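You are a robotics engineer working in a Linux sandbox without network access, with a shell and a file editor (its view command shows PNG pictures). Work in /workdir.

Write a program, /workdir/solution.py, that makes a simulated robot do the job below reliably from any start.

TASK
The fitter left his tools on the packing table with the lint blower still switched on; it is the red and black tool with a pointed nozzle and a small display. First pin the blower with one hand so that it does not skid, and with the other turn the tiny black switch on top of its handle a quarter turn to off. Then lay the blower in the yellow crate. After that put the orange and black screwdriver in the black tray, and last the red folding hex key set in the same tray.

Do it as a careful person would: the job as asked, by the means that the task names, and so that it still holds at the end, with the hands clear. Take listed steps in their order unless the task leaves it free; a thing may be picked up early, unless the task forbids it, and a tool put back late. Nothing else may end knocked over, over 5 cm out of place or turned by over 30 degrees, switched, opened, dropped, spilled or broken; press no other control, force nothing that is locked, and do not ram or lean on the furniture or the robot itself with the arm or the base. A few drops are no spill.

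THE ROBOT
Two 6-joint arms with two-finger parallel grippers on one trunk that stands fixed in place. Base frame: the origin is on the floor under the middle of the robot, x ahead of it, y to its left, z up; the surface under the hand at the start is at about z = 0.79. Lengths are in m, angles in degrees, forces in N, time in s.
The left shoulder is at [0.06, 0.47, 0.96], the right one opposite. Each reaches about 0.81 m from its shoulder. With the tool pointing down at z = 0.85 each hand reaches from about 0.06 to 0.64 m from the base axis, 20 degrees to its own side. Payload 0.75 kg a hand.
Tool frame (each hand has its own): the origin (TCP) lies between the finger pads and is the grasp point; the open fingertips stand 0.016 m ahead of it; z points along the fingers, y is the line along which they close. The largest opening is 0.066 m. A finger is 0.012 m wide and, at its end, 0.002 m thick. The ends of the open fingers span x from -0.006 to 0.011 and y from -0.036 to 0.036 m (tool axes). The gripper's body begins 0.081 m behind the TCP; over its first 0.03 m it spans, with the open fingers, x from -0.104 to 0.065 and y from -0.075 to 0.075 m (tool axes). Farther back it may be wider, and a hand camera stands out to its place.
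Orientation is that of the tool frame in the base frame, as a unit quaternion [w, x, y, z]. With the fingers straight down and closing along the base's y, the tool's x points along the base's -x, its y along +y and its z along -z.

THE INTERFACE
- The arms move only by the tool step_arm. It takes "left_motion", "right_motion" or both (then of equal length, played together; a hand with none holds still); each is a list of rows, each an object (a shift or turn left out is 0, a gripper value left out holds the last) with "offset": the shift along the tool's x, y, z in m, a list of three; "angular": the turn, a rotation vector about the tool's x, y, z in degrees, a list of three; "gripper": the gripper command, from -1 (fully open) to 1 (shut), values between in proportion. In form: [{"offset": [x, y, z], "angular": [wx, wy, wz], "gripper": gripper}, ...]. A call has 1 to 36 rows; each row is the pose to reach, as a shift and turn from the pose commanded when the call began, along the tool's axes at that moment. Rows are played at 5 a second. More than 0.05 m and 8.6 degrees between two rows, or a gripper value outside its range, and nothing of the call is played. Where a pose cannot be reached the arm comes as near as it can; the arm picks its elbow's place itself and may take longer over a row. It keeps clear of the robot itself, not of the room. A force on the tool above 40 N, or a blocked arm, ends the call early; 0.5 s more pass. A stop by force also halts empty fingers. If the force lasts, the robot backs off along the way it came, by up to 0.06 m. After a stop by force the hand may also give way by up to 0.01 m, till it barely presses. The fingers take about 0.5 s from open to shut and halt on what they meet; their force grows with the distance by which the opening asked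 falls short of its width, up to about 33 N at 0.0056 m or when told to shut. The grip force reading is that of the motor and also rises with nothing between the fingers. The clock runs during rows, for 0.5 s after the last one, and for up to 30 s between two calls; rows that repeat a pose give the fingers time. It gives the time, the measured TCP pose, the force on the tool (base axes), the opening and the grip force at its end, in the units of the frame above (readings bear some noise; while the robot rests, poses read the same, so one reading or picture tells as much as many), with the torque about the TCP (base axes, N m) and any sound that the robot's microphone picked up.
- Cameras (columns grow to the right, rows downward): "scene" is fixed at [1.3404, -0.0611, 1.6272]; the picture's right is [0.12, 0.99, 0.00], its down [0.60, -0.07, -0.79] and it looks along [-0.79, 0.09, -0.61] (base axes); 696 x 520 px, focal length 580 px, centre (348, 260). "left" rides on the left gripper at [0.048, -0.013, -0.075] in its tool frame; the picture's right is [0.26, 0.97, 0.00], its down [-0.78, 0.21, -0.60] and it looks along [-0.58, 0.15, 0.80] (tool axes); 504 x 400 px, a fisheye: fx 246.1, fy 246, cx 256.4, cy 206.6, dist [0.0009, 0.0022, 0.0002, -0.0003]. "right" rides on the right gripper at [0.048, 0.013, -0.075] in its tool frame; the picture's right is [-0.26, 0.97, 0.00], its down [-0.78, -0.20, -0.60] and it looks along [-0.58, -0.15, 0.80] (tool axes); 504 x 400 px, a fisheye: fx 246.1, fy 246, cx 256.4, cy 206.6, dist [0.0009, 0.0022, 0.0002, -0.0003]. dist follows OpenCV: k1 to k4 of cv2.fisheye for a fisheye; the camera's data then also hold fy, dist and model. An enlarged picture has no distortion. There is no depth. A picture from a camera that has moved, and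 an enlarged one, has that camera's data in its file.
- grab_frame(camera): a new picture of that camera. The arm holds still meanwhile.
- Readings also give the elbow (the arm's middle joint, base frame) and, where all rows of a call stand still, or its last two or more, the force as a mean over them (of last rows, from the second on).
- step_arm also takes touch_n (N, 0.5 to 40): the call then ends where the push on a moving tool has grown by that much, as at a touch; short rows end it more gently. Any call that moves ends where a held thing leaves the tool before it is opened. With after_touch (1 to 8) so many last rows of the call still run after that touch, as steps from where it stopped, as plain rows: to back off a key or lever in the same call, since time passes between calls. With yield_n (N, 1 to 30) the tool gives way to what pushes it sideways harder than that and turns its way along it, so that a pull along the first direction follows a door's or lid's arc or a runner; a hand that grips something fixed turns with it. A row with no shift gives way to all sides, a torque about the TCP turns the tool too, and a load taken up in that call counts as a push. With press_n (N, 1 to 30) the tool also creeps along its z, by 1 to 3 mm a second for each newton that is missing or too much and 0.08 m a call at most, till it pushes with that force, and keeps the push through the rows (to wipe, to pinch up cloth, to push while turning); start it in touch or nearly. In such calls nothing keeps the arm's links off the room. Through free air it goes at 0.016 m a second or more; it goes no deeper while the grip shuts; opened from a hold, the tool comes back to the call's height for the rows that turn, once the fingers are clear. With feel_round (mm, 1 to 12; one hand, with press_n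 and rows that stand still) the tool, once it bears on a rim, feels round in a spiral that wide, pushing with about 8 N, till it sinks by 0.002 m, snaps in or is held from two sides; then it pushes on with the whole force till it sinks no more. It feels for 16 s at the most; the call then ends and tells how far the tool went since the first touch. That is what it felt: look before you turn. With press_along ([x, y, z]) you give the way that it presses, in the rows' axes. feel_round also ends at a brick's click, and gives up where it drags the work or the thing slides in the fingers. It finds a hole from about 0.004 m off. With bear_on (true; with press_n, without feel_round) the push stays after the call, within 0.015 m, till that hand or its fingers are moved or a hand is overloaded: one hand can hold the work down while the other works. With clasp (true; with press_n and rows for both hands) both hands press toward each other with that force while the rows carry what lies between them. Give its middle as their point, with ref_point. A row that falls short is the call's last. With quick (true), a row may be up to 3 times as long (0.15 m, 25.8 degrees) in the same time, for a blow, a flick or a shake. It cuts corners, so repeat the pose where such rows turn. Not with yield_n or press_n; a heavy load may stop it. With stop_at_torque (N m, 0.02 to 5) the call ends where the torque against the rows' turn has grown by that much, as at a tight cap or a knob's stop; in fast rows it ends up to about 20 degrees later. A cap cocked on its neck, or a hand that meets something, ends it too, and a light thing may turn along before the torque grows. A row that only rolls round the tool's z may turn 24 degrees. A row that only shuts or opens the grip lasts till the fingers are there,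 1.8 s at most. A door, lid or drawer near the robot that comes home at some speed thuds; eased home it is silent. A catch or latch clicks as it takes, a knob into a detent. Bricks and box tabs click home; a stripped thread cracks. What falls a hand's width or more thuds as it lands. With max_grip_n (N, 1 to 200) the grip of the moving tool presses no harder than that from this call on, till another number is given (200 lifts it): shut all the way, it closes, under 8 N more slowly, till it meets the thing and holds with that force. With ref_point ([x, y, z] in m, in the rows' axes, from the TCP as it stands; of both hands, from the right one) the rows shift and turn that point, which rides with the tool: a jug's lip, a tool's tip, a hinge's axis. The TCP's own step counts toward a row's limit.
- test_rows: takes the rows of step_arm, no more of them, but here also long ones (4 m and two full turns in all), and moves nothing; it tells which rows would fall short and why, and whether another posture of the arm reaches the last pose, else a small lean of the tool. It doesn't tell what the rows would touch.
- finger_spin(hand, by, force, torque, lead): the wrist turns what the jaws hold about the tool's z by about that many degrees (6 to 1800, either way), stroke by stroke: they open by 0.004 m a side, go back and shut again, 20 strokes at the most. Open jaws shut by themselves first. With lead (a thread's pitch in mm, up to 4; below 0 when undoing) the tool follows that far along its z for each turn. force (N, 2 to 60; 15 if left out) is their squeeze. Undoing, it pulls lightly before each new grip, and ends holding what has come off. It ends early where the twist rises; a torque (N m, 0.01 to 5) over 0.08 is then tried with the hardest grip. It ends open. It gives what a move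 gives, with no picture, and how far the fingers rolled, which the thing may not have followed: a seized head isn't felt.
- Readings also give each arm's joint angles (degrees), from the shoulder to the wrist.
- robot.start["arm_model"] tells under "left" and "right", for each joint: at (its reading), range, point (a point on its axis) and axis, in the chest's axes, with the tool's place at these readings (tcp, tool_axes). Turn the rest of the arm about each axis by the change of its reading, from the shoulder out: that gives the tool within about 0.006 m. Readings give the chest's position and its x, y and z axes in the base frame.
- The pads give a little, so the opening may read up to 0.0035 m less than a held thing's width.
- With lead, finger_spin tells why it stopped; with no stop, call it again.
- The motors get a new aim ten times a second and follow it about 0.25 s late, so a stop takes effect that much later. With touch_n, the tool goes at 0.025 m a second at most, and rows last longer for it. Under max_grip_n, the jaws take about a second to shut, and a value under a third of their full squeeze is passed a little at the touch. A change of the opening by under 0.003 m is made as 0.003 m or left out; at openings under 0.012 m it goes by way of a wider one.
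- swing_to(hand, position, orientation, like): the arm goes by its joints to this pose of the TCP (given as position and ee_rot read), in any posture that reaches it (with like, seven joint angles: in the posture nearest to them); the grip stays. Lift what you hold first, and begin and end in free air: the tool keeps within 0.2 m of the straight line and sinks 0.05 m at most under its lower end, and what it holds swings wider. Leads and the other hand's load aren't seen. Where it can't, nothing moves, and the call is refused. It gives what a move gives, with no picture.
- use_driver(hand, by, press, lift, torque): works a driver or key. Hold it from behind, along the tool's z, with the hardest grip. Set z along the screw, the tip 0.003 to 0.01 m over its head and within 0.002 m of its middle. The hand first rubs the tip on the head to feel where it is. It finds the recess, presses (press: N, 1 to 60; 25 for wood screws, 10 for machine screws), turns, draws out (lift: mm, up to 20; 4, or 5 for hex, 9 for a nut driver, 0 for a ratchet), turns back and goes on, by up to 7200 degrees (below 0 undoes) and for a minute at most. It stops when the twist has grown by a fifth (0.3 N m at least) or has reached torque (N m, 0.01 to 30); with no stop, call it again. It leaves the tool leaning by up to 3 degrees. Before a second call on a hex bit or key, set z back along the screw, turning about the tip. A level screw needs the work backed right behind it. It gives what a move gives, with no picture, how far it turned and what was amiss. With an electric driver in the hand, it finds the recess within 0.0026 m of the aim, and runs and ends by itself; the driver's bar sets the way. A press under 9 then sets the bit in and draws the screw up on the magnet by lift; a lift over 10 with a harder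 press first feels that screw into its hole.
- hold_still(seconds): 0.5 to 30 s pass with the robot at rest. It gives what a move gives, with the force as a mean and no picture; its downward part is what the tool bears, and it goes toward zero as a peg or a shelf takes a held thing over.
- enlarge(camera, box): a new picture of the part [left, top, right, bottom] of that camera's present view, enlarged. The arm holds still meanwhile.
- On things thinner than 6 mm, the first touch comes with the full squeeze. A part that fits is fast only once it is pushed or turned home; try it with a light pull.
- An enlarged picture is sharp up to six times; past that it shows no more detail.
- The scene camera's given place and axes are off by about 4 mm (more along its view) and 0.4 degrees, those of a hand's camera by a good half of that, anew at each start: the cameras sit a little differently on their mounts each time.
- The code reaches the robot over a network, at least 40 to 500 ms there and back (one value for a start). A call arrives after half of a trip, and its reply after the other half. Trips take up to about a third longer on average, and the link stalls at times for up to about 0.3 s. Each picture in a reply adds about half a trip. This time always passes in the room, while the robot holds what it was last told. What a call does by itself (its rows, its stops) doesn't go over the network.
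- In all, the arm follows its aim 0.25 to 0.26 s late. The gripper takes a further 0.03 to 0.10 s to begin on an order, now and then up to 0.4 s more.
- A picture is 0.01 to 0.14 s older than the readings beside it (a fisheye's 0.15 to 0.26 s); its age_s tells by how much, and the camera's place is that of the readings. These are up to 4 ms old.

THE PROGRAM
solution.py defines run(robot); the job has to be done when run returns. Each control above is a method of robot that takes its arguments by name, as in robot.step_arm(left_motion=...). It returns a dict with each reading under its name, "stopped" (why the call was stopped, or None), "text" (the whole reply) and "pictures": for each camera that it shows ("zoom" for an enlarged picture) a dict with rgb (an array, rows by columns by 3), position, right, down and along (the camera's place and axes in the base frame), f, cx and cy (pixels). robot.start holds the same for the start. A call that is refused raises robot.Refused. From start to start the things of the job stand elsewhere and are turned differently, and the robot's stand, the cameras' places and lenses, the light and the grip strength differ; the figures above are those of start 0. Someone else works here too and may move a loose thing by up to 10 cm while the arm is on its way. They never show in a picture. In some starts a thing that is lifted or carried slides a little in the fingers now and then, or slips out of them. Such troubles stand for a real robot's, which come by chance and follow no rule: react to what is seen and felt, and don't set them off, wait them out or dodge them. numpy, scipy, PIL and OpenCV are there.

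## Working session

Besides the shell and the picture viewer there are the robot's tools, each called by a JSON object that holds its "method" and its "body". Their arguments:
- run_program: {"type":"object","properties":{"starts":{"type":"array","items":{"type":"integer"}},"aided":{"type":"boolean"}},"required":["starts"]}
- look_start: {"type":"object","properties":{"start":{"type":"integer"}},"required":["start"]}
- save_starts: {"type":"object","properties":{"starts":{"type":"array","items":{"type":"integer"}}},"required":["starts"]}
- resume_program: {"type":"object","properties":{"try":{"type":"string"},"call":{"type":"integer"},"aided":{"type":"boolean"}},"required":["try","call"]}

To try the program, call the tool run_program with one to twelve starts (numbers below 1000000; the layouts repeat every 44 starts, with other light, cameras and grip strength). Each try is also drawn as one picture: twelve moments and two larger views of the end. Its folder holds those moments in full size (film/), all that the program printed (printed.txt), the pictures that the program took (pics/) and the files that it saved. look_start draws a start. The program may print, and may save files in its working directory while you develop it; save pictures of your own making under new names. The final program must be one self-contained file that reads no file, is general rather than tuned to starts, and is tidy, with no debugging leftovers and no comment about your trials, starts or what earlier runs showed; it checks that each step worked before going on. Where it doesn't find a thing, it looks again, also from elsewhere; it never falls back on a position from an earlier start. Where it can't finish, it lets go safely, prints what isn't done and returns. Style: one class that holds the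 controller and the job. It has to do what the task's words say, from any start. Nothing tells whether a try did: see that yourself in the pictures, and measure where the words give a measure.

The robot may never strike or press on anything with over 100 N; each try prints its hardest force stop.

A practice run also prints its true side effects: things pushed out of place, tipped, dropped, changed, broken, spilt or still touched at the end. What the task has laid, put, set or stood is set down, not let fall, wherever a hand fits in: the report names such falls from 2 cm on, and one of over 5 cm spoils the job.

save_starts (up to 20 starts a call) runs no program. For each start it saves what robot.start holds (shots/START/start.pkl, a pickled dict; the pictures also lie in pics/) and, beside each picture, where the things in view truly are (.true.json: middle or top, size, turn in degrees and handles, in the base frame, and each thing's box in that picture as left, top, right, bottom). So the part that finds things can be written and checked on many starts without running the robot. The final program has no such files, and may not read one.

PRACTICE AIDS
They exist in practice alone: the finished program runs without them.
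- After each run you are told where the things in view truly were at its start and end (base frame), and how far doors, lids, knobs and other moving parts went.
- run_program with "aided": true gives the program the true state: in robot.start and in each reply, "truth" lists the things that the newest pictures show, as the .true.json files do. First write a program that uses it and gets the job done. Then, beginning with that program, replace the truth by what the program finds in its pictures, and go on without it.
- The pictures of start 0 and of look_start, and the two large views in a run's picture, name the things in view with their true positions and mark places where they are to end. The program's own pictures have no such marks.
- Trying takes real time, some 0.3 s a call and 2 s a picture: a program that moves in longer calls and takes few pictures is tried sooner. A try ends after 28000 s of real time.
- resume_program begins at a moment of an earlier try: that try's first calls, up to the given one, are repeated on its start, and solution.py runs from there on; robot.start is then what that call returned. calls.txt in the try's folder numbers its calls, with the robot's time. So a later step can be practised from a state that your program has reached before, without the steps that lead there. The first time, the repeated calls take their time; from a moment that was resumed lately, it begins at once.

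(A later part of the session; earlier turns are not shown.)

View /workdir/dev/m.png

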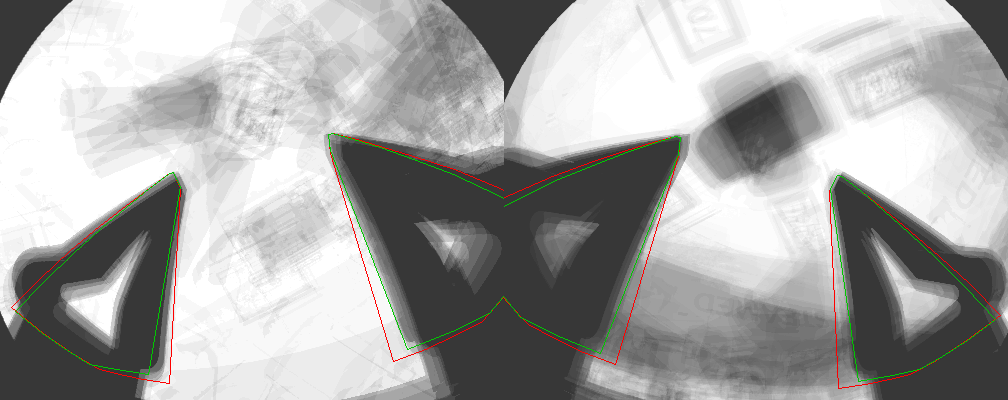

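```bash
cd /workdir && wc -l src/*.py dev/*.py && cat build.sh && cat src/a_geometry.py src/b_things.py
```

```text
   197 src/a_geometry.py
    91 src/b_things.py
   215 src/c_sight.py
   476 src/d_job.py
    15 dev/a1.py
    11 dev/a2.py
    57 dev/ba.py
    52 dev/base.py
    10 dev/data.py
    28 dev/e1.py
    44 dev/e2.py
    23 dev/e3.py
     5 dev/ed.py
    14 dev/grip.py
    15 dev/kin.py
    25 dev/lag.py
     8 dev/lay.py
    37 dev/lib.py
     8 dev/mm.py
    16 dev/montage.py
    27 dev/p1.py
    22 dev/reach.py
    14 dev/s1.py
    12 dev/s2.py
    26 dev/s3.py
     7 dev/s4.py
     9 dev/s5.py
    18 dev/s6.py
    24 dev/s7.py
    18 dev/s8.py
    35 dev/shapes.py
    13 dev/t1.py
    15 dev/tab.py
    63 dev/tail.py
    24 dev/tips.py
    31 dev/tips2.py
   173 dev/vis.py
  1878 total
#!/bin/bash
cd /workdir; cat src/*.py > solution.py; [ "$1" = final ] || cat dev/tail.py >> solution.py; python -c "import ast;ast.parse(open('solution.py').read())"; wc -l solution.py
"""Switch off the lint blower and lay it in the crate, then put the screwdriver and the hex keys in the tray.

Lengths are in metres and angles in degrees. A hand's pose is (x, y, z, tilt about x, tilt about y, yaw),
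all zero angles being fingers down. A thing's place is (x, y, yaw, height above the table).
"""
import itertools
from types import SimpleNamespace

import cv2
import numpy as np
from scipy.spatial.transform import Rotation

TABLE = 0.79
UP = np.array([0.0, 0.0, 1.0])


# ---------------------------------------------------------------- geometry

def turn(vectors):
    """Rotation matrices for rotation vectors."""
    vectors = np.asarray(vectors, float)
    return Rotation.from_rotvec(vectors.reshape(-1, 3), degrees=True).as_matrix().reshape(vectors.shape + (3,))


def spin(angles, axis=2):
    """Rotation matrices about one of the coordinate axes."""
    return turn(np.multiply.outer(angles, np.eye(3)[axis]))


def wrap(angle, period=360.0):
    return (angle + period / 2) % period - period / 2


def ramp(value, low, high):
    return np.clip((value - low) / (high - low), 0, 1)


def length(vectors):
    return np.linalg.norm(vectors, axis=-1)


def grid(*values):
    """All combinations of the values, one to a row."""
    return np.array(list(itertools.product(*values)), float)


def block(x0, x1, y0, y1, z0, z1, radius=0):
    """Points that span a box with rounded edges, given in millimetres."""
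    ways = grid((0, 1), (0, 1), (0, 1))[1:] if radius else np.ones((1, 3))
    middle = np.array([x0 + x1, y0 + y1, z0 + z1]) / 2
    corner = np.array([x1 - x0, y1 - y0, z1 - z0]) / 2 - radius + radius * ways / length(ways)[:, None]
    return np.vstack([middle + corner * sign for sign in grid((-1, 1), (-1, 1), (-1, 1))]) / 1000


def barrel(*rings):
    """Points that span a round body along x, given as rings (x, height, radius) in millimetres."""
    a = np.linspace(0, 2 * np.pi, 12, endpoint=False)
    return np.vstack([np.c_[np.full(12, x), r * np.cos(a), z + r * np.sin(a)] for x, z, r in rings]) / 1000


def wires(corners, spacing=0.014):
    """Points along the edges of a solid whose eight corners are ordered like those of a block."""
    edges = [(corners[i], corners[i | bit]) for i in range(8) for bit in (1, 2, 4) if not i & bit]
    points = np.vstack([np.linspace(a, b, int(length(b - a) / spacing) + 2) for a, b in edges])
    return np.unique(points.round(4), axis=0)


def solid(corners, position=np.zeros(3), axes=np.eye(3)):
    """The box round some points, carried to a position and turned: its middle, axes and half sizes."""
    low, high = corners.min(0), corners.max(0)
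    return position + axes @ (low + high) / 2, axes, (high - low) / 2


def clearance(points, solids):
    """How near each set of points comes to any of the solids."""
    gap = np.full(points.shape[:-2], 1.0)
    low, high = points.reshape(-1, 3).min(0), points.reshape(-1, 3).max(0)
    for middle, axes, half in solids:
        if length(middle - np.clip(middle, low, high)) < length(half) + 0.06:
            beyond = np.abs((points - middle) @ axes) - half
            gap = np.minimum(gap, (length(np.maximum(beyond, 0)) + np.minimum(beyond.max(-1), 0)).min(-1))
    return gap


# ---------------------------------------------------------------- the arms

SHOULDER = {'left': np.array([0.06, 0.47, 0.96]), 'right': np.array([0.06, -0.47, 0.96])}
UPPER_ARM, FOREARM, HAND, REACH = 0.3059, 0.3, 0.1997, 0.594
FINGERS_DOWN = np.diag([-1.0, 1.0, -1.0])
FLANGE = np.array([[0.0, 0.0, 1.0], [0.0, 1.0, 0.0], [-1.0, 0.0, 0.0]])
WIDEST, FINGERTIP = 0.066, 0.017
PALM = [block(-28, 22, -75, 75, -118, -81), block(-104, -55, -25, 25, -140, -81),
        block(45, 65, -26, 26, -100, -75), block(-30, 30, -30, 30, -230, -118)]
FINGER = np.array([[-26, 0, -60], [-1, 0, 17], [-22, 30, -60], [-1, 2, 17],
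                   [19, 0, -60], [7.5, 0, 17], [19, 30, -60], [7.5, 2, 17]]) / 1000
PALM_POINTS = np.vstack([wires(corners) for corners in PALM])


def fingers(opening):
    return [(FINGER + [0, opening / 2, 0]) * [1, side, 1] for side in (-1, 1)]


def finger_points(opening):
    return np.vstack([wires(corners) for corners in fingers(opening)])


def attitude(poses):
    """The tool's axes at these poses."""
    return turn(poses[..., 3:] * [1, 1, 0]) @ spin(poses[..., 5]) @ FINGERS_DOWN


def pointing(poses):
    """The direction of the fingers at these poses."""
    tilt = np.radians(poses[..., 3:5])
    sine = np.sinc(length(tilt) / np.pi)
    return np.stack([-sine * tilt[..., 1], sine * tilt[..., 0], -np.cos(length(tilt))], -1)


def leaning(angle, towards):
    """The change of pose that points the fingers by an angle towards a compass direction."""
    angle, towards = np.broadcast_arrays(angle, np.radians(towards))
    zero = np.zeros(angle.shape)
    return np.stack([zero, zero, zero, angle * np.sin(towards), -angle * np.cos(towards), zero], -1)


def shifted(poses, offset):
    return np.concatenate([poses[..., :3] + offset, poses[..., 3:]], -1)


def carried(points, poses):
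    """Where points given in the tool's frame lie at each of the poses."""
    return poses[..., None, :3] + points @ np.swapaxes(attitude(poses), -1, -2)


def bearing(hand, poses):
    return np.degrees(np.arctan2(poses[..., 1] - SHOULDER[hand][1], poses[..., 0] - SHOULDER[hand][0]))


def unwound(hand, poses):
    """The same poses with the yaw that the wrist reaches without passing its stop."""
    poses = np.array(poses, float)
    poses[..., 5] = bearing(hand, poses) + wrap(poses[..., 5] - bearing(hand, poses))
    return poses


def as_pose(hand, position, axes):
    across = np.cross(-UP, axes[:, 2])
    tilt = across / max(length(across), 1e-9) * np.degrees(np.arctan2(length(across), -axes[2, 2]))
    level = turn(tilt).T @ axes @ FINGERS_DOWN
    return unwound(hand, np.r_[position, tilt[:2], np.degrees(np.arctan2(level[1, 0], level[0, 0]))])


def arm_joints(hand, poses):
    """Swivel, shoulder and elbow angles, and the wrist's distance from the shoulder."""
    wrist = poses[..., :3] - HAND * pointing(poses) - SHOULDER[hand]
    span = length(wrist)
    elbow = np.arccos(np.clip((span ** 2 - UPPER_ARM ** 2 - FOREARM ** 2) / (2 * UPPER_ARM * FOREARM), -1, 1))
    shoulder = -np.arcsin(wrist[..., 2] / span) - np.arctan2(FOREARM * np.sin(elbow),
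                                                             UPPER_ARM + FOREARM * np.cos(elbow))
    return np.degrees(np.stack([np.arctan2(wrist[..., 1], wrist[..., 0]), shoulder, elbow], -1)), span


def joints(hand, poses):
    """All six joint angles."""
    arm = arm_joints(hand, poses)[0]
    forearm = spin(arm[..., 0]) @ spin(arm[..., 1] + arm[..., 2], 1)
    wrist = np.swapaxes(forearm, -1, -2) @ attitude(poses) @ FLANGE.T
    angles = np.stack([np.arctan2(wrist[..., 1, 0], -wrist[..., 2, 0]), np.arccos(np.clip(wrist[..., 0, 0], -1, 1)),
                       np.arctan2(wrist[..., 0, 1], wrist[..., 0, 2])], -1)
    return np.concatenate([arm, np.degrees(angles)], -1)


def tool_at(hand, q):
    """The tool's position and axes for six joint angles."""
    upper = spin(q[0]) @ spin(q[1], 1)
    forearm = upper @ spin(q[2], 1)
    axes = forearm @ spin(q[3], 0) @ spin(q[4], 1) @ spin(q[5], 0) @ FLANGE
    return SHOULDER[hand] + UPPER_ARM * upper[:, 0] + FOREARM * forearm[:, 0] + HAND * axes[:, 2], axes


def within_reach(hand, poses):
    """The poses, leant along the arm as little as brings them into its range, and that lean (inf if none does)."""
    leans = np.array(sorted(np.arange(-24, 45.0), key=abs))
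    trials = poses[..., None, :] + leaning(leans, bearing(hand, poses)[..., None])
    arm, span = arm_joints(hand, trials)
    fits = (span < REACH) & (arm[..., 1] > -97)
    lean = leans[fits.argmax(-1)]
    return poses + leaning(lean, bearing(hand, poses)), np.where(fits.any(-1), np.abs(lean), np.inf)


def joint_lag(poses, hand):
    """How far each joint rests behind its command after turning backward (first row) or forward (second)."""
    radius = length(poses[:2] - SHOULDER[hand][:2])
    return np.array([[-0.15, 0.4 - 4.85 * radius, -0.4, -0.1, -0.5, -0.2],
                     [0.15, 1.35 - 2.1 * radius, 0.6, 0.3, 0.2, 0.2]])


# ---------------------------------------------------------------- the things

DARK, RED, ORANGE, YELLOW, PALE, SEEN = range(6)
ANY = -1
SWITCH_X, SWITCH_TOP, SWITCH_GRIP = -0.0825, 0.06, 0.058
ON, OFF, MARK_RADIUS = 45, 135, 0.0055
PIN_POINT = np.array([0.012, 0.0, 0.036])
BINS = ('crate', 'tray')
FLOOR = 0.004


def tool_shape(parts, bulk, grip, slack, width):
    """A tool: its looks as (colour, points, layer), the blocks it fills, and where and how wide it is gripped."""
    return SimpleNamespace(parts=parts, bulk=bulk, grip=grip, slack=slack, width=width, period=360, grain=0.0035,
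                           points=np.vstack([wires(corners) for corners in bulk]))


def bin_shape(colour, x, y, height, grain):
    """An open box with a rim, by its half sizes and height in millimetres."""
    parts = [(colour, block(-x, x, -y, y, height - 9.5, height), 1),
             (colour, block(8 - x, x - 8, 8 - y, y - 8, 0, height - 9.5), 0)]
    walls = [block(-x, x, y - 15, y, 0, height), block(-x, x, -y, 15 - y, 0, height),
             block(x - 15, x, -y, y, 0, height), block(-x, 15 - x, -y, y, 0, height)]
    return SimpleNamespace(parts=parts, bulk=walls, period=180, grain=grain, inside=np.array([x - 15, y - 15]) / 1000,
                           height=height / 1000)


SHAPES = {
    'crate': bin_shape(YELLOW, 208, 138, 100, 0.009),
    'tray': bin_shape(DARK, 132.5, 97.5, 60, 0.006),
    'blower': tool_shape(
        [(RED, block(-44.5, 38.5, -28, 28, 0, 34, 9), 0), (DARK, block(-122.5, -39.5, -19, 19, 0, 30, 7), 0),
         (DARK, barrel((38.5, 17, 14), (122, 17, 5.5)), 0), (ANY, block(-28, 22, 24, 31, 8, 24), 0),
         (DARK, block(-28, 23, -14, 14, 34, 36), 1), (ANY, block(-25, 19.5, -10.4, 10.4, 36, 36.1), 2),
         (ANY, block(-90, -75, -7.5, 7.5, 30, 60), 1)],
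        [block(-44.5, 38.5, -28, 28, 0, 36), block(-122.5, -44.5, -19, 19, 0, 30), block(38.5, 122, -10, 10, 5, 29),
         block(-90, -75, -8, 8, 30, 60)], grip=(-0.06, 0.024), slack=(0,), width=0.038),
    'screwdriver': tool_shape(
        [(ORANGE, barrel((-102, 17.5, 8), (-97, 17, 15.5), (-88, 16.5, 17)), 0),
         (ANY, barrel((-88, 16.5, 17), (-74, 16, 17)), 0),
         (DARK, barrel((-74, 16, 17), (-38, 13.5, 16), (-32, 13, 14.5)), 0),
         (ANY, barrel((-32, 13, 14.5), (-22, 12.5, 13)), 0),
         (ORANGE, barrel((-22, 12.5, 13), (-3, 11.5, 13), (1, 11, 4.5)), 0),
         (DARK, barrel((88, 6, 2.5), (99, 5, 2.5), (102, 5, 1)), 0)],
        [block(-102, 0, -17, 17, 0, 32), block(0, 102, -3, 3, 2, 14)], grip=(-0.055, 0.021), slack=(0,),
        width=0.032),
    'hex keys': tool_shape(
        [(RED, block(-52, 52, 14, 17, 0, 28, 1.4), 0), (RED, block(-52, 52, -17, -14, 0, 28, 1.4), 0),
         (ANY, block(-48, 48, -14, 14, 4, 25), 0), (YELLOW, block(-41, 34.5, -11.5, -4, 22, 26, 2), 1)],
        [block(-52.5, 52.5, -18, 18, 0, 28)], grip=(0.0, 0.022), slack=(0, -0.02, 0.02), width=0.035),
}


def pose_on(places, relative):
    """The hand's poses for poses given in a thing's own frame."""
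    axes = spin(places[..., 2])
    origin = np.stack([places[..., 0], places[..., 1], TABLE + places[..., 3]], -1)
    position = origin + (axes @ relative[..., :3, None])[..., 0]
    tilt = (axes[..., :2, :2] @ relative[..., 3:5, None])[..., 0]
    return np.concatenate([position, tilt, (places[..., 2] + relative[..., 5])[..., None]], -1)


def hold_on(place, pose):
    """The hand's pose in a thing's frame after the fingers have shut on it, which squares and centres the thing."""
    axes = attitude(pose)
    along, _, height = (pose[:3] - posed(np.zeros((1, 3)), place)[0]) @ spin(place[2])
    yaw = 180.0 * (abs(wrap(pose[5] - place[2])) > 90)
    return np.r_[along, 0, height, 0, 0, yaw] + leaning(np.degrees(np.arctan2(-axes[2, 0], -axes[2, 2])), yaw)


def in_hand(points, hold):
    """A held thing's points in the tool's frame."""
    return (points - hold[:3]) @ attitude(hold)


def bulk_of(name, place):
    return [solid(corners, posed(np.zeros((1, 3)), place)[0], spin(place[2])) for corners in SHAPES[name].bulk]


def bulk_of_hand(pose, opening):
    return [solid(corners, pose[:3], attitude(pose)) for corners in PALM + fingers(opening)]


def posed(points, place, pivot=None):
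    """Where a thing's points lie. Two more values in its place tilt them about a pivot, as a tilted hand sees them."""
    place = np.asarray(place, float)
    origin = np.stack([place[..., 0], place[..., 1], TABLE + place[..., 3]], -1)
    points = origin[..., None, :] + points @ np.swapaxes(spin(place[..., 2]), -1, -2)
    return points if pivot is None else pivot + (points - pivot) @ turn([place[4], place[5], 0]).T
```

```bash
cd /workdir && cat src/c_sight.py
```

```text
# ---------------------------------------------------------------- sight

def colour_maps(rgb):
    """For each pixel, how much it is of each colour, with the brightest grey taken for white."""
    rgb = cv2.GaussianBlur(rgb.astype(np.float32), (0, 0), 0.5)
    least = rgb.min(2)
    white = np.median(rgb[least >= np.percentile(least, 88)], axis=0)
    hue, saturation, value = cv2.split(cv2.cvtColor(rgb / np.maximum(white, 1), cv2.COLOR_RGB2HSV))
    hue = wrap(hue)
    vivid = ramp(saturation, 0.15, 0.42) * ramp(saturation * value, 0.07, 0.18)
    return np.dstack([ramp(value, 0.55, 0.2) * (1 - vivid),
                      vivid * ramp(hue, -35, -25) * ramp(hue, 21, 15),
                      vivid * ramp(hue, 14, 19) * ramp(hue, 40, 34),
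                      vivid * ramp(hue, 34, 40) * ramp(hue, 75, 65),
                      ramp(value, 0.2, 0.55) * (1 - vivid),
                      np.ones_like(hue)]).astype(np.float32)


def make_view(picture, shift=np.zeros(3), pivot=None):
    """A picture with its camera. A hand's camera is tilted somewhat about the pivot, its tool point."""
    view = SimpleNamespace(
        position=np.array(picture['position']) + shift, pivot=pivot,
        axes=np.array([picture['right'], picture['down'], picture['along']]),
        focal=np.array([picture['f'], picture.get('fy', picture['f'])]),
        centre=np.array([picture['cx'], picture['cy']]) - 0.5,
        lens=np.r_[picture['dist'][::-1], 1.0] if picture.get('model') == 'fisheye' else None,
        rgb=picture['rgb'], maps=colour_maps(picture['rgb']))
    if view.lens is not None:
        rows, columns = np.indices(view.maps.shape[:2])
        view.maps[np.hypot(columns - view.centre[0], rows - view.centre[1]) > 1.08 * view.focal[0]] = 0
    return view


def project(view, points):
    x, y, z = np.moveaxis((points - view.position) @ view.axes.T, -1, 0)
    if view.lens is None:
        scale = 1 / np.maximum(z, 1e-3)
    else:
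        off = np.maximum(np.hypot(x, y), 1e-9)
        angle = np.arctan2(off, z)
        scale = angle * np.polyval(view.lens, angle ** 2) / off
    return np.stack([x * scale, y * scale], -1) * view.focal + view.centre


def hide(view, points, margin):
    """Marks what lies behind a convex body as not seen."""
    points = points[(points - view.position) @ view.axes[2] > 0]
    if len(points) > 2:
        hull = cv2.convexHull(project(view, points).astype(np.int32))
        hidden = cv2.fillConvexPoly(np.zeros(view.maps.shape[:2], np.uint8), hull, 1)
        view.maps[cv2.dilate(hidden, np.ones((2 * margin + 1,) * 2, np.uint8)) > 0] = 0


def sample(image, pixels):
    return np.dstack([cv2.remap(np.ascontiguousarray(image[..., k:k + 3]), pixels.astype(np.float32), None,
                                cv2.INTER_LINEAR) for k in range(0, image.shape[2], 3)])


def plan_view(view, middle, radius, step, height):
    """The colours of a square of a level plane, as if seen from straight above."""
    ticks = step * np.arange(-int(radius / step), int(radius / step) + 1)
    x, y = np.meshgrid(middle[0] + ticks, middle[1] + ticks)
    pixels = project(view, np.dstack([x, y, np.full_like(x, height)]))
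    return SimpleNamespace(maps=sample(view.maps, pixels), low=np.array([x[0, 0], y[0, 0]]), step=step,
                           height=height, eye=view.position, pivot=view.pivot)


def flatten(plan, points):
    """Where points show in a plan view."""
    rays = points - plan.eye
    flat = plan.eye[:2] + rays[..., :2] * (plan.height - plan.eye[2]) / np.minimum(rays[..., 2:], -0.01)
    return (flat - plan.low) / plan.step


def paint(plan, parts, place, pivot=None):
    """Which part shows at each pixel of a plan view, and each part's outline as indices into its points."""
    labels = np.full(plan.maps.shape[:2], -1, np.int16)
    placed = np.split(posed(np.vstack([part[1] for part in parts]), place, pivot),
                      np.cumsum([len(part[1]) for part in parts]))
    hulls = {}
    for i in sorted(range(len(parts)), key=lambda k: (parts[k][2], -length(placed[k].mean(0) - plan.eye))):
        flat = flatten(plan, placed[i])
        hull = cv2.convexHull(flat.astype(np.float32), returnPoints=False).ravel()
        cv2.fillConvexPoly(labels, np.round(flat[hull] * 16).astype(np.int32), i, shift=4)
        hulls[i] = hull, flat[hull]
    return labels, hulls


def outline(plan, parts, place):
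    """Points of a thing at which one colour should end in a plan view, with their normals and that colour."""
    labels, hulls = paint(plan, parts, place, plan.pivot)
    points, normals, owners = [], [], []
    for i, (hull, flat) in hulls.items():
        edges = np.roll(flat, -1, 0) - flat
        sizes = length(edges) + 1e-9
        ends = np.cumsum(sizes)
        at = np.arange(0, ends[-1], max(3, ends[-1] / 400))
        k = np.searchsorted(ends, at)
        share = ((ends[k] - at) / sizes[k])[:, None]
        points.append(parts[i][1][hull[k]] * share + parts[i][1][np.roll(hull, -1)[k]] * (1 - share))
        normals.append(edges[k, ::-1] * [1, -1] / sizes[k, None])
        owners.append(np.full(len(at), i))
    points, normals, owners = np.vstack(points), np.vstack(normals), np.concatenate(owners)
    flat = flatten(plan, posed(points, place, plan.pivot))
    colours = np.array([part[0] for part in parts] + [SEEN])
    inner, outer = (labels[tuple(np.clip(np.round(flat + d * normals), 0, len(labels) - 1).astype(int).T[::-1])]
                    for d in (-1.5, 2.0))
    layers = np.array([part[2] for part in parts] + [-1])
    vague = (colours[owners] == ANY) | (colours[outer] == ANY) & (layers[outer] >= layers[owners])
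    keep = (inner == owners) & (colours[outer] != colours[owners]) & ~vague
    return points[keep], flat[keep], normals[keep], colours[owners[keep]]


def edge_offsets(plan, flat, normals, colours, span):
    """How far along each normal its colour really ends, how sharply, and whether that spot is in sight."""
    steps = np.arange(-span - 3, span + 4)
    profile = sample(plan.maps, flat[:, None] + steps[None, :, None] * normals[:, None])
    seen, each = profile[..., SEEN] > 0.99, np.arange(len(flat))
    windows = np.lib.stride_tricks.sliding_window_view
    fall = windows(profile[each, :, colours], 7, 1) @ np.array([1, 1, 1, 0, -1, -1, -1]) / 3
    fall, steps = fall * windows(seen, 7, 1).all(2), steps[3:-3]
    best = np.argmax(fall * (1 - 0.4 * np.abs(steps) / span), 1)
    peak = np.maximum(fall - 0.6 * fall[each, best, None], 0) * (np.abs(steps - steps[best, None]) <= 2)
    return peak @ steps / (peak.sum(1) + 1e-9), fall[each, best], seen[:, span:span + 7].all(1)


def extent(shape):
    points = np.vstack([part[1] for part in shape.parts])
    return length(points[:, :2]).max(), points[:, 2].max()


def fit(view, shape, place):
    """Draws a thing's outline onto the edges in a view, starting from a guess.

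    Gives its place, the camera's tilt, the share of the visible outline that matches and the share that is visible.
    """
    radius, top = extent(shape)
    finest = max(0.0006, 0.8 * length(posed(np.zeros((1, 3)), place)[0] - view.position) / view.focal[0], radius / 170)
    state = prior = np.r_[place[:4], 0, 0]
    stiffness = np.array([0, 0, 0, 1 / (0.012 if view.pivot is None else 0.005), 1 / 3, 1 / 3]) ** 2
    damping = np.array([30, 30, 0.05, 0, 0, 0]) ** 2
    nudges = np.diag([1e-4, 1e-4, 0.05, 1e-4, 0.05, 0.05])
    for step, spans in ((max(finest, 0.0016), (12, 8, 5)), (finest, (7, 5, 4, 3, 3))):
        plan = plan_view(view, state, radius + top + 0.03, step, TABLE + place[3] + top / 2)
        for span in spans:
            points, flat, normals, colours = outline(plan, shape.parts, state)
            if len(points) < 15:
                return SimpleNamespace(place=state[:4], tilt=state[4:], match=0.0, visible=0.0)
            offsets, strength, seen = edge_offsets(plan, flat, normals, colours, span)
            slopes = np.stack([((flatten(plan, posed(points, state + d, view.pivot)) - flat) * normals).sum(1) / d.sum()
                               for d in nudges], 1)
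            change, trust = np.zeros(6), 200 / len(points) * max(1, (step / 0.001) ** 2)
            for _ in range(4):
                weights = trust * ramp(strength, 0.15, 0.5) / (span ** 2 + ((offsets - slopes @ change) / 0.3) ** 2)
                change = np.linalg.solve((slopes.T * weights) @ slopes + np.diag(stiffness + damping),
                                         (slopes.T * weights) @ offsets + stiffness * (prior - state))
            state = state + change
    good = seen * ramp(strength, 0.15, 0.4) * ramp(np.abs(offsets - slopes @ change), 3, 1.5)
    worst = min((good[colours == c].sum() + 1) / (seen[colours == c].sum() + 1) for c in set(colours))
    return SimpleNamespace(place=state[:4], tilt=state[4:], match=(good.sum() / max(seen.sum(), 1) + worst) / 2,
                           visible=seen.mean())


def find_mark(view, place, tilt):
    """The white mark on the switch: its direction on the blower, the switch's middle as it implies, and its contrast."""
    steps = 0.0002 * np.arange(-80, 81)
    x, y = np.meshgrid(steps, steps)
    points = np.dstack([SWITCH_X + x, y, np.full_like(x, SWITCH_TOP)]).reshape(-1, 3)
    pixels = project(view, posed(points, np.r_[place, tilt], view.pivot)).reshape(x.shape + (2,))
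    light = np.sqrt(sample(view.rgb, pixels).min(2).astype(np.float32) / 255)
    x, y = x[55:-55, 55:-55], y[55:-55, 55:-55]
    best = (-1.0, 0, None)
    for angle in range(0, 360, 5):
        way = spin(angle)[:2, :2]
        along, across = np.moveaxis(np.dstack([x, y]) @ way * 1000, -1, 0)
        patches = [(np.abs(along - a) < da) & (np.abs(across - b) < db)
                   for a, da, b, db in ((0, 1.9, 0, 0.5), (0, 1.9, 1.7, 0.5), (0, 1.9, -1.7, 0.5), (-3.8, 0.8, 0, 1.5))]
        mark, *beside = [cv2.filter2D(light, -1, np.float32(patch) / patch.sum()) for patch in patches]
        middle_x, middle_y = steps - MARK_RADIUS * way[0, 0], steps - MARK_RADIUS * way[1, 0]
        contrast = (mark - np.max(beside, 0)) * (np.hypot(middle_x, middle_y[:, None]) < 0.005)
        _, score, _, (column, row) = cv2.minMaxLoc(contrast)
        best = max(best, (score, angle, (middle_x[column], middle_y[row])))
    return SimpleNamespace(contrast=best[0], angle=best[1], offset=np.array(best[2]))


def search(view, shape, low, high, count=5):
    """The likeliest places of a thing within a rectangle of the table, by matching its picture at all yaws."""
    radius, top = extent(shape)
    colours = np.array([part[0] for part in shape.parts] + [SEEN])
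    own = [colour for colour in (DARK, RED, ORANGE, YELLOW) if colour in colours]
    tile, radius = max(0.3 * (view.position[2] - TABLE), 0.08), radius + 0.6 * top + 5 * shape.grain
    peaks = []
    for middle in grid(*(np.arange(a + tile / 2, b + tile / 2, tile) for a, b in zip(low, high))):
        window, plan = (plan_view(view, middle, r, shape.grain, TABLE + top / 2) for r in (radius, radius + tile / 2))
        if plan.maps[..., colours[0]].sum() < 20:
            continue
        for yaw in range(0, shape.period, 10):
            painted = colours[paint(window, shape.parts, np.r_[middle, yaw, 0])[0]]
            score = 0
            for colour in own:
                mask, known = np.float32(painted == colour), np.float32((painted != ANY) | (colour != colours[0]))
                blurred = cv2.GaussianBlur(np.dstack([mask, known]), (0, 0), 3)
                kernel = (mask - blurred[..., 0] / (blurred[..., 1] + 1e-6)) * known
                match = cv2.matchTemplate(np.ascontiguousarray(plan.maps[..., colour]), kernel, cv2.TM_CCORR)
                score = score + np.minimum(match / ((kernel * mask).sum() + 1e-6), 1) / len(own)
            _, best, _, at = cv2.minMaxLoc(score)
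            peaks.append((best, *(middle + plan.low - window.low + shape.grain * np.array(at)), yaw))
    places = []
    for _, x, y, yaw in sorted(peaks, reverse=True):
        apart = all(np.hypot(x - p[0], y - p[1]) > 0.03 or abs(wrap(yaw - p[2], shape.period)) > 25 for p in places)
        if apart and len(places) < count and low[0] <= x <= high[0] and low[1] <= y <= high[1]:
            places.append(np.array([x, y, yaw, 0.0]))
    return places
```

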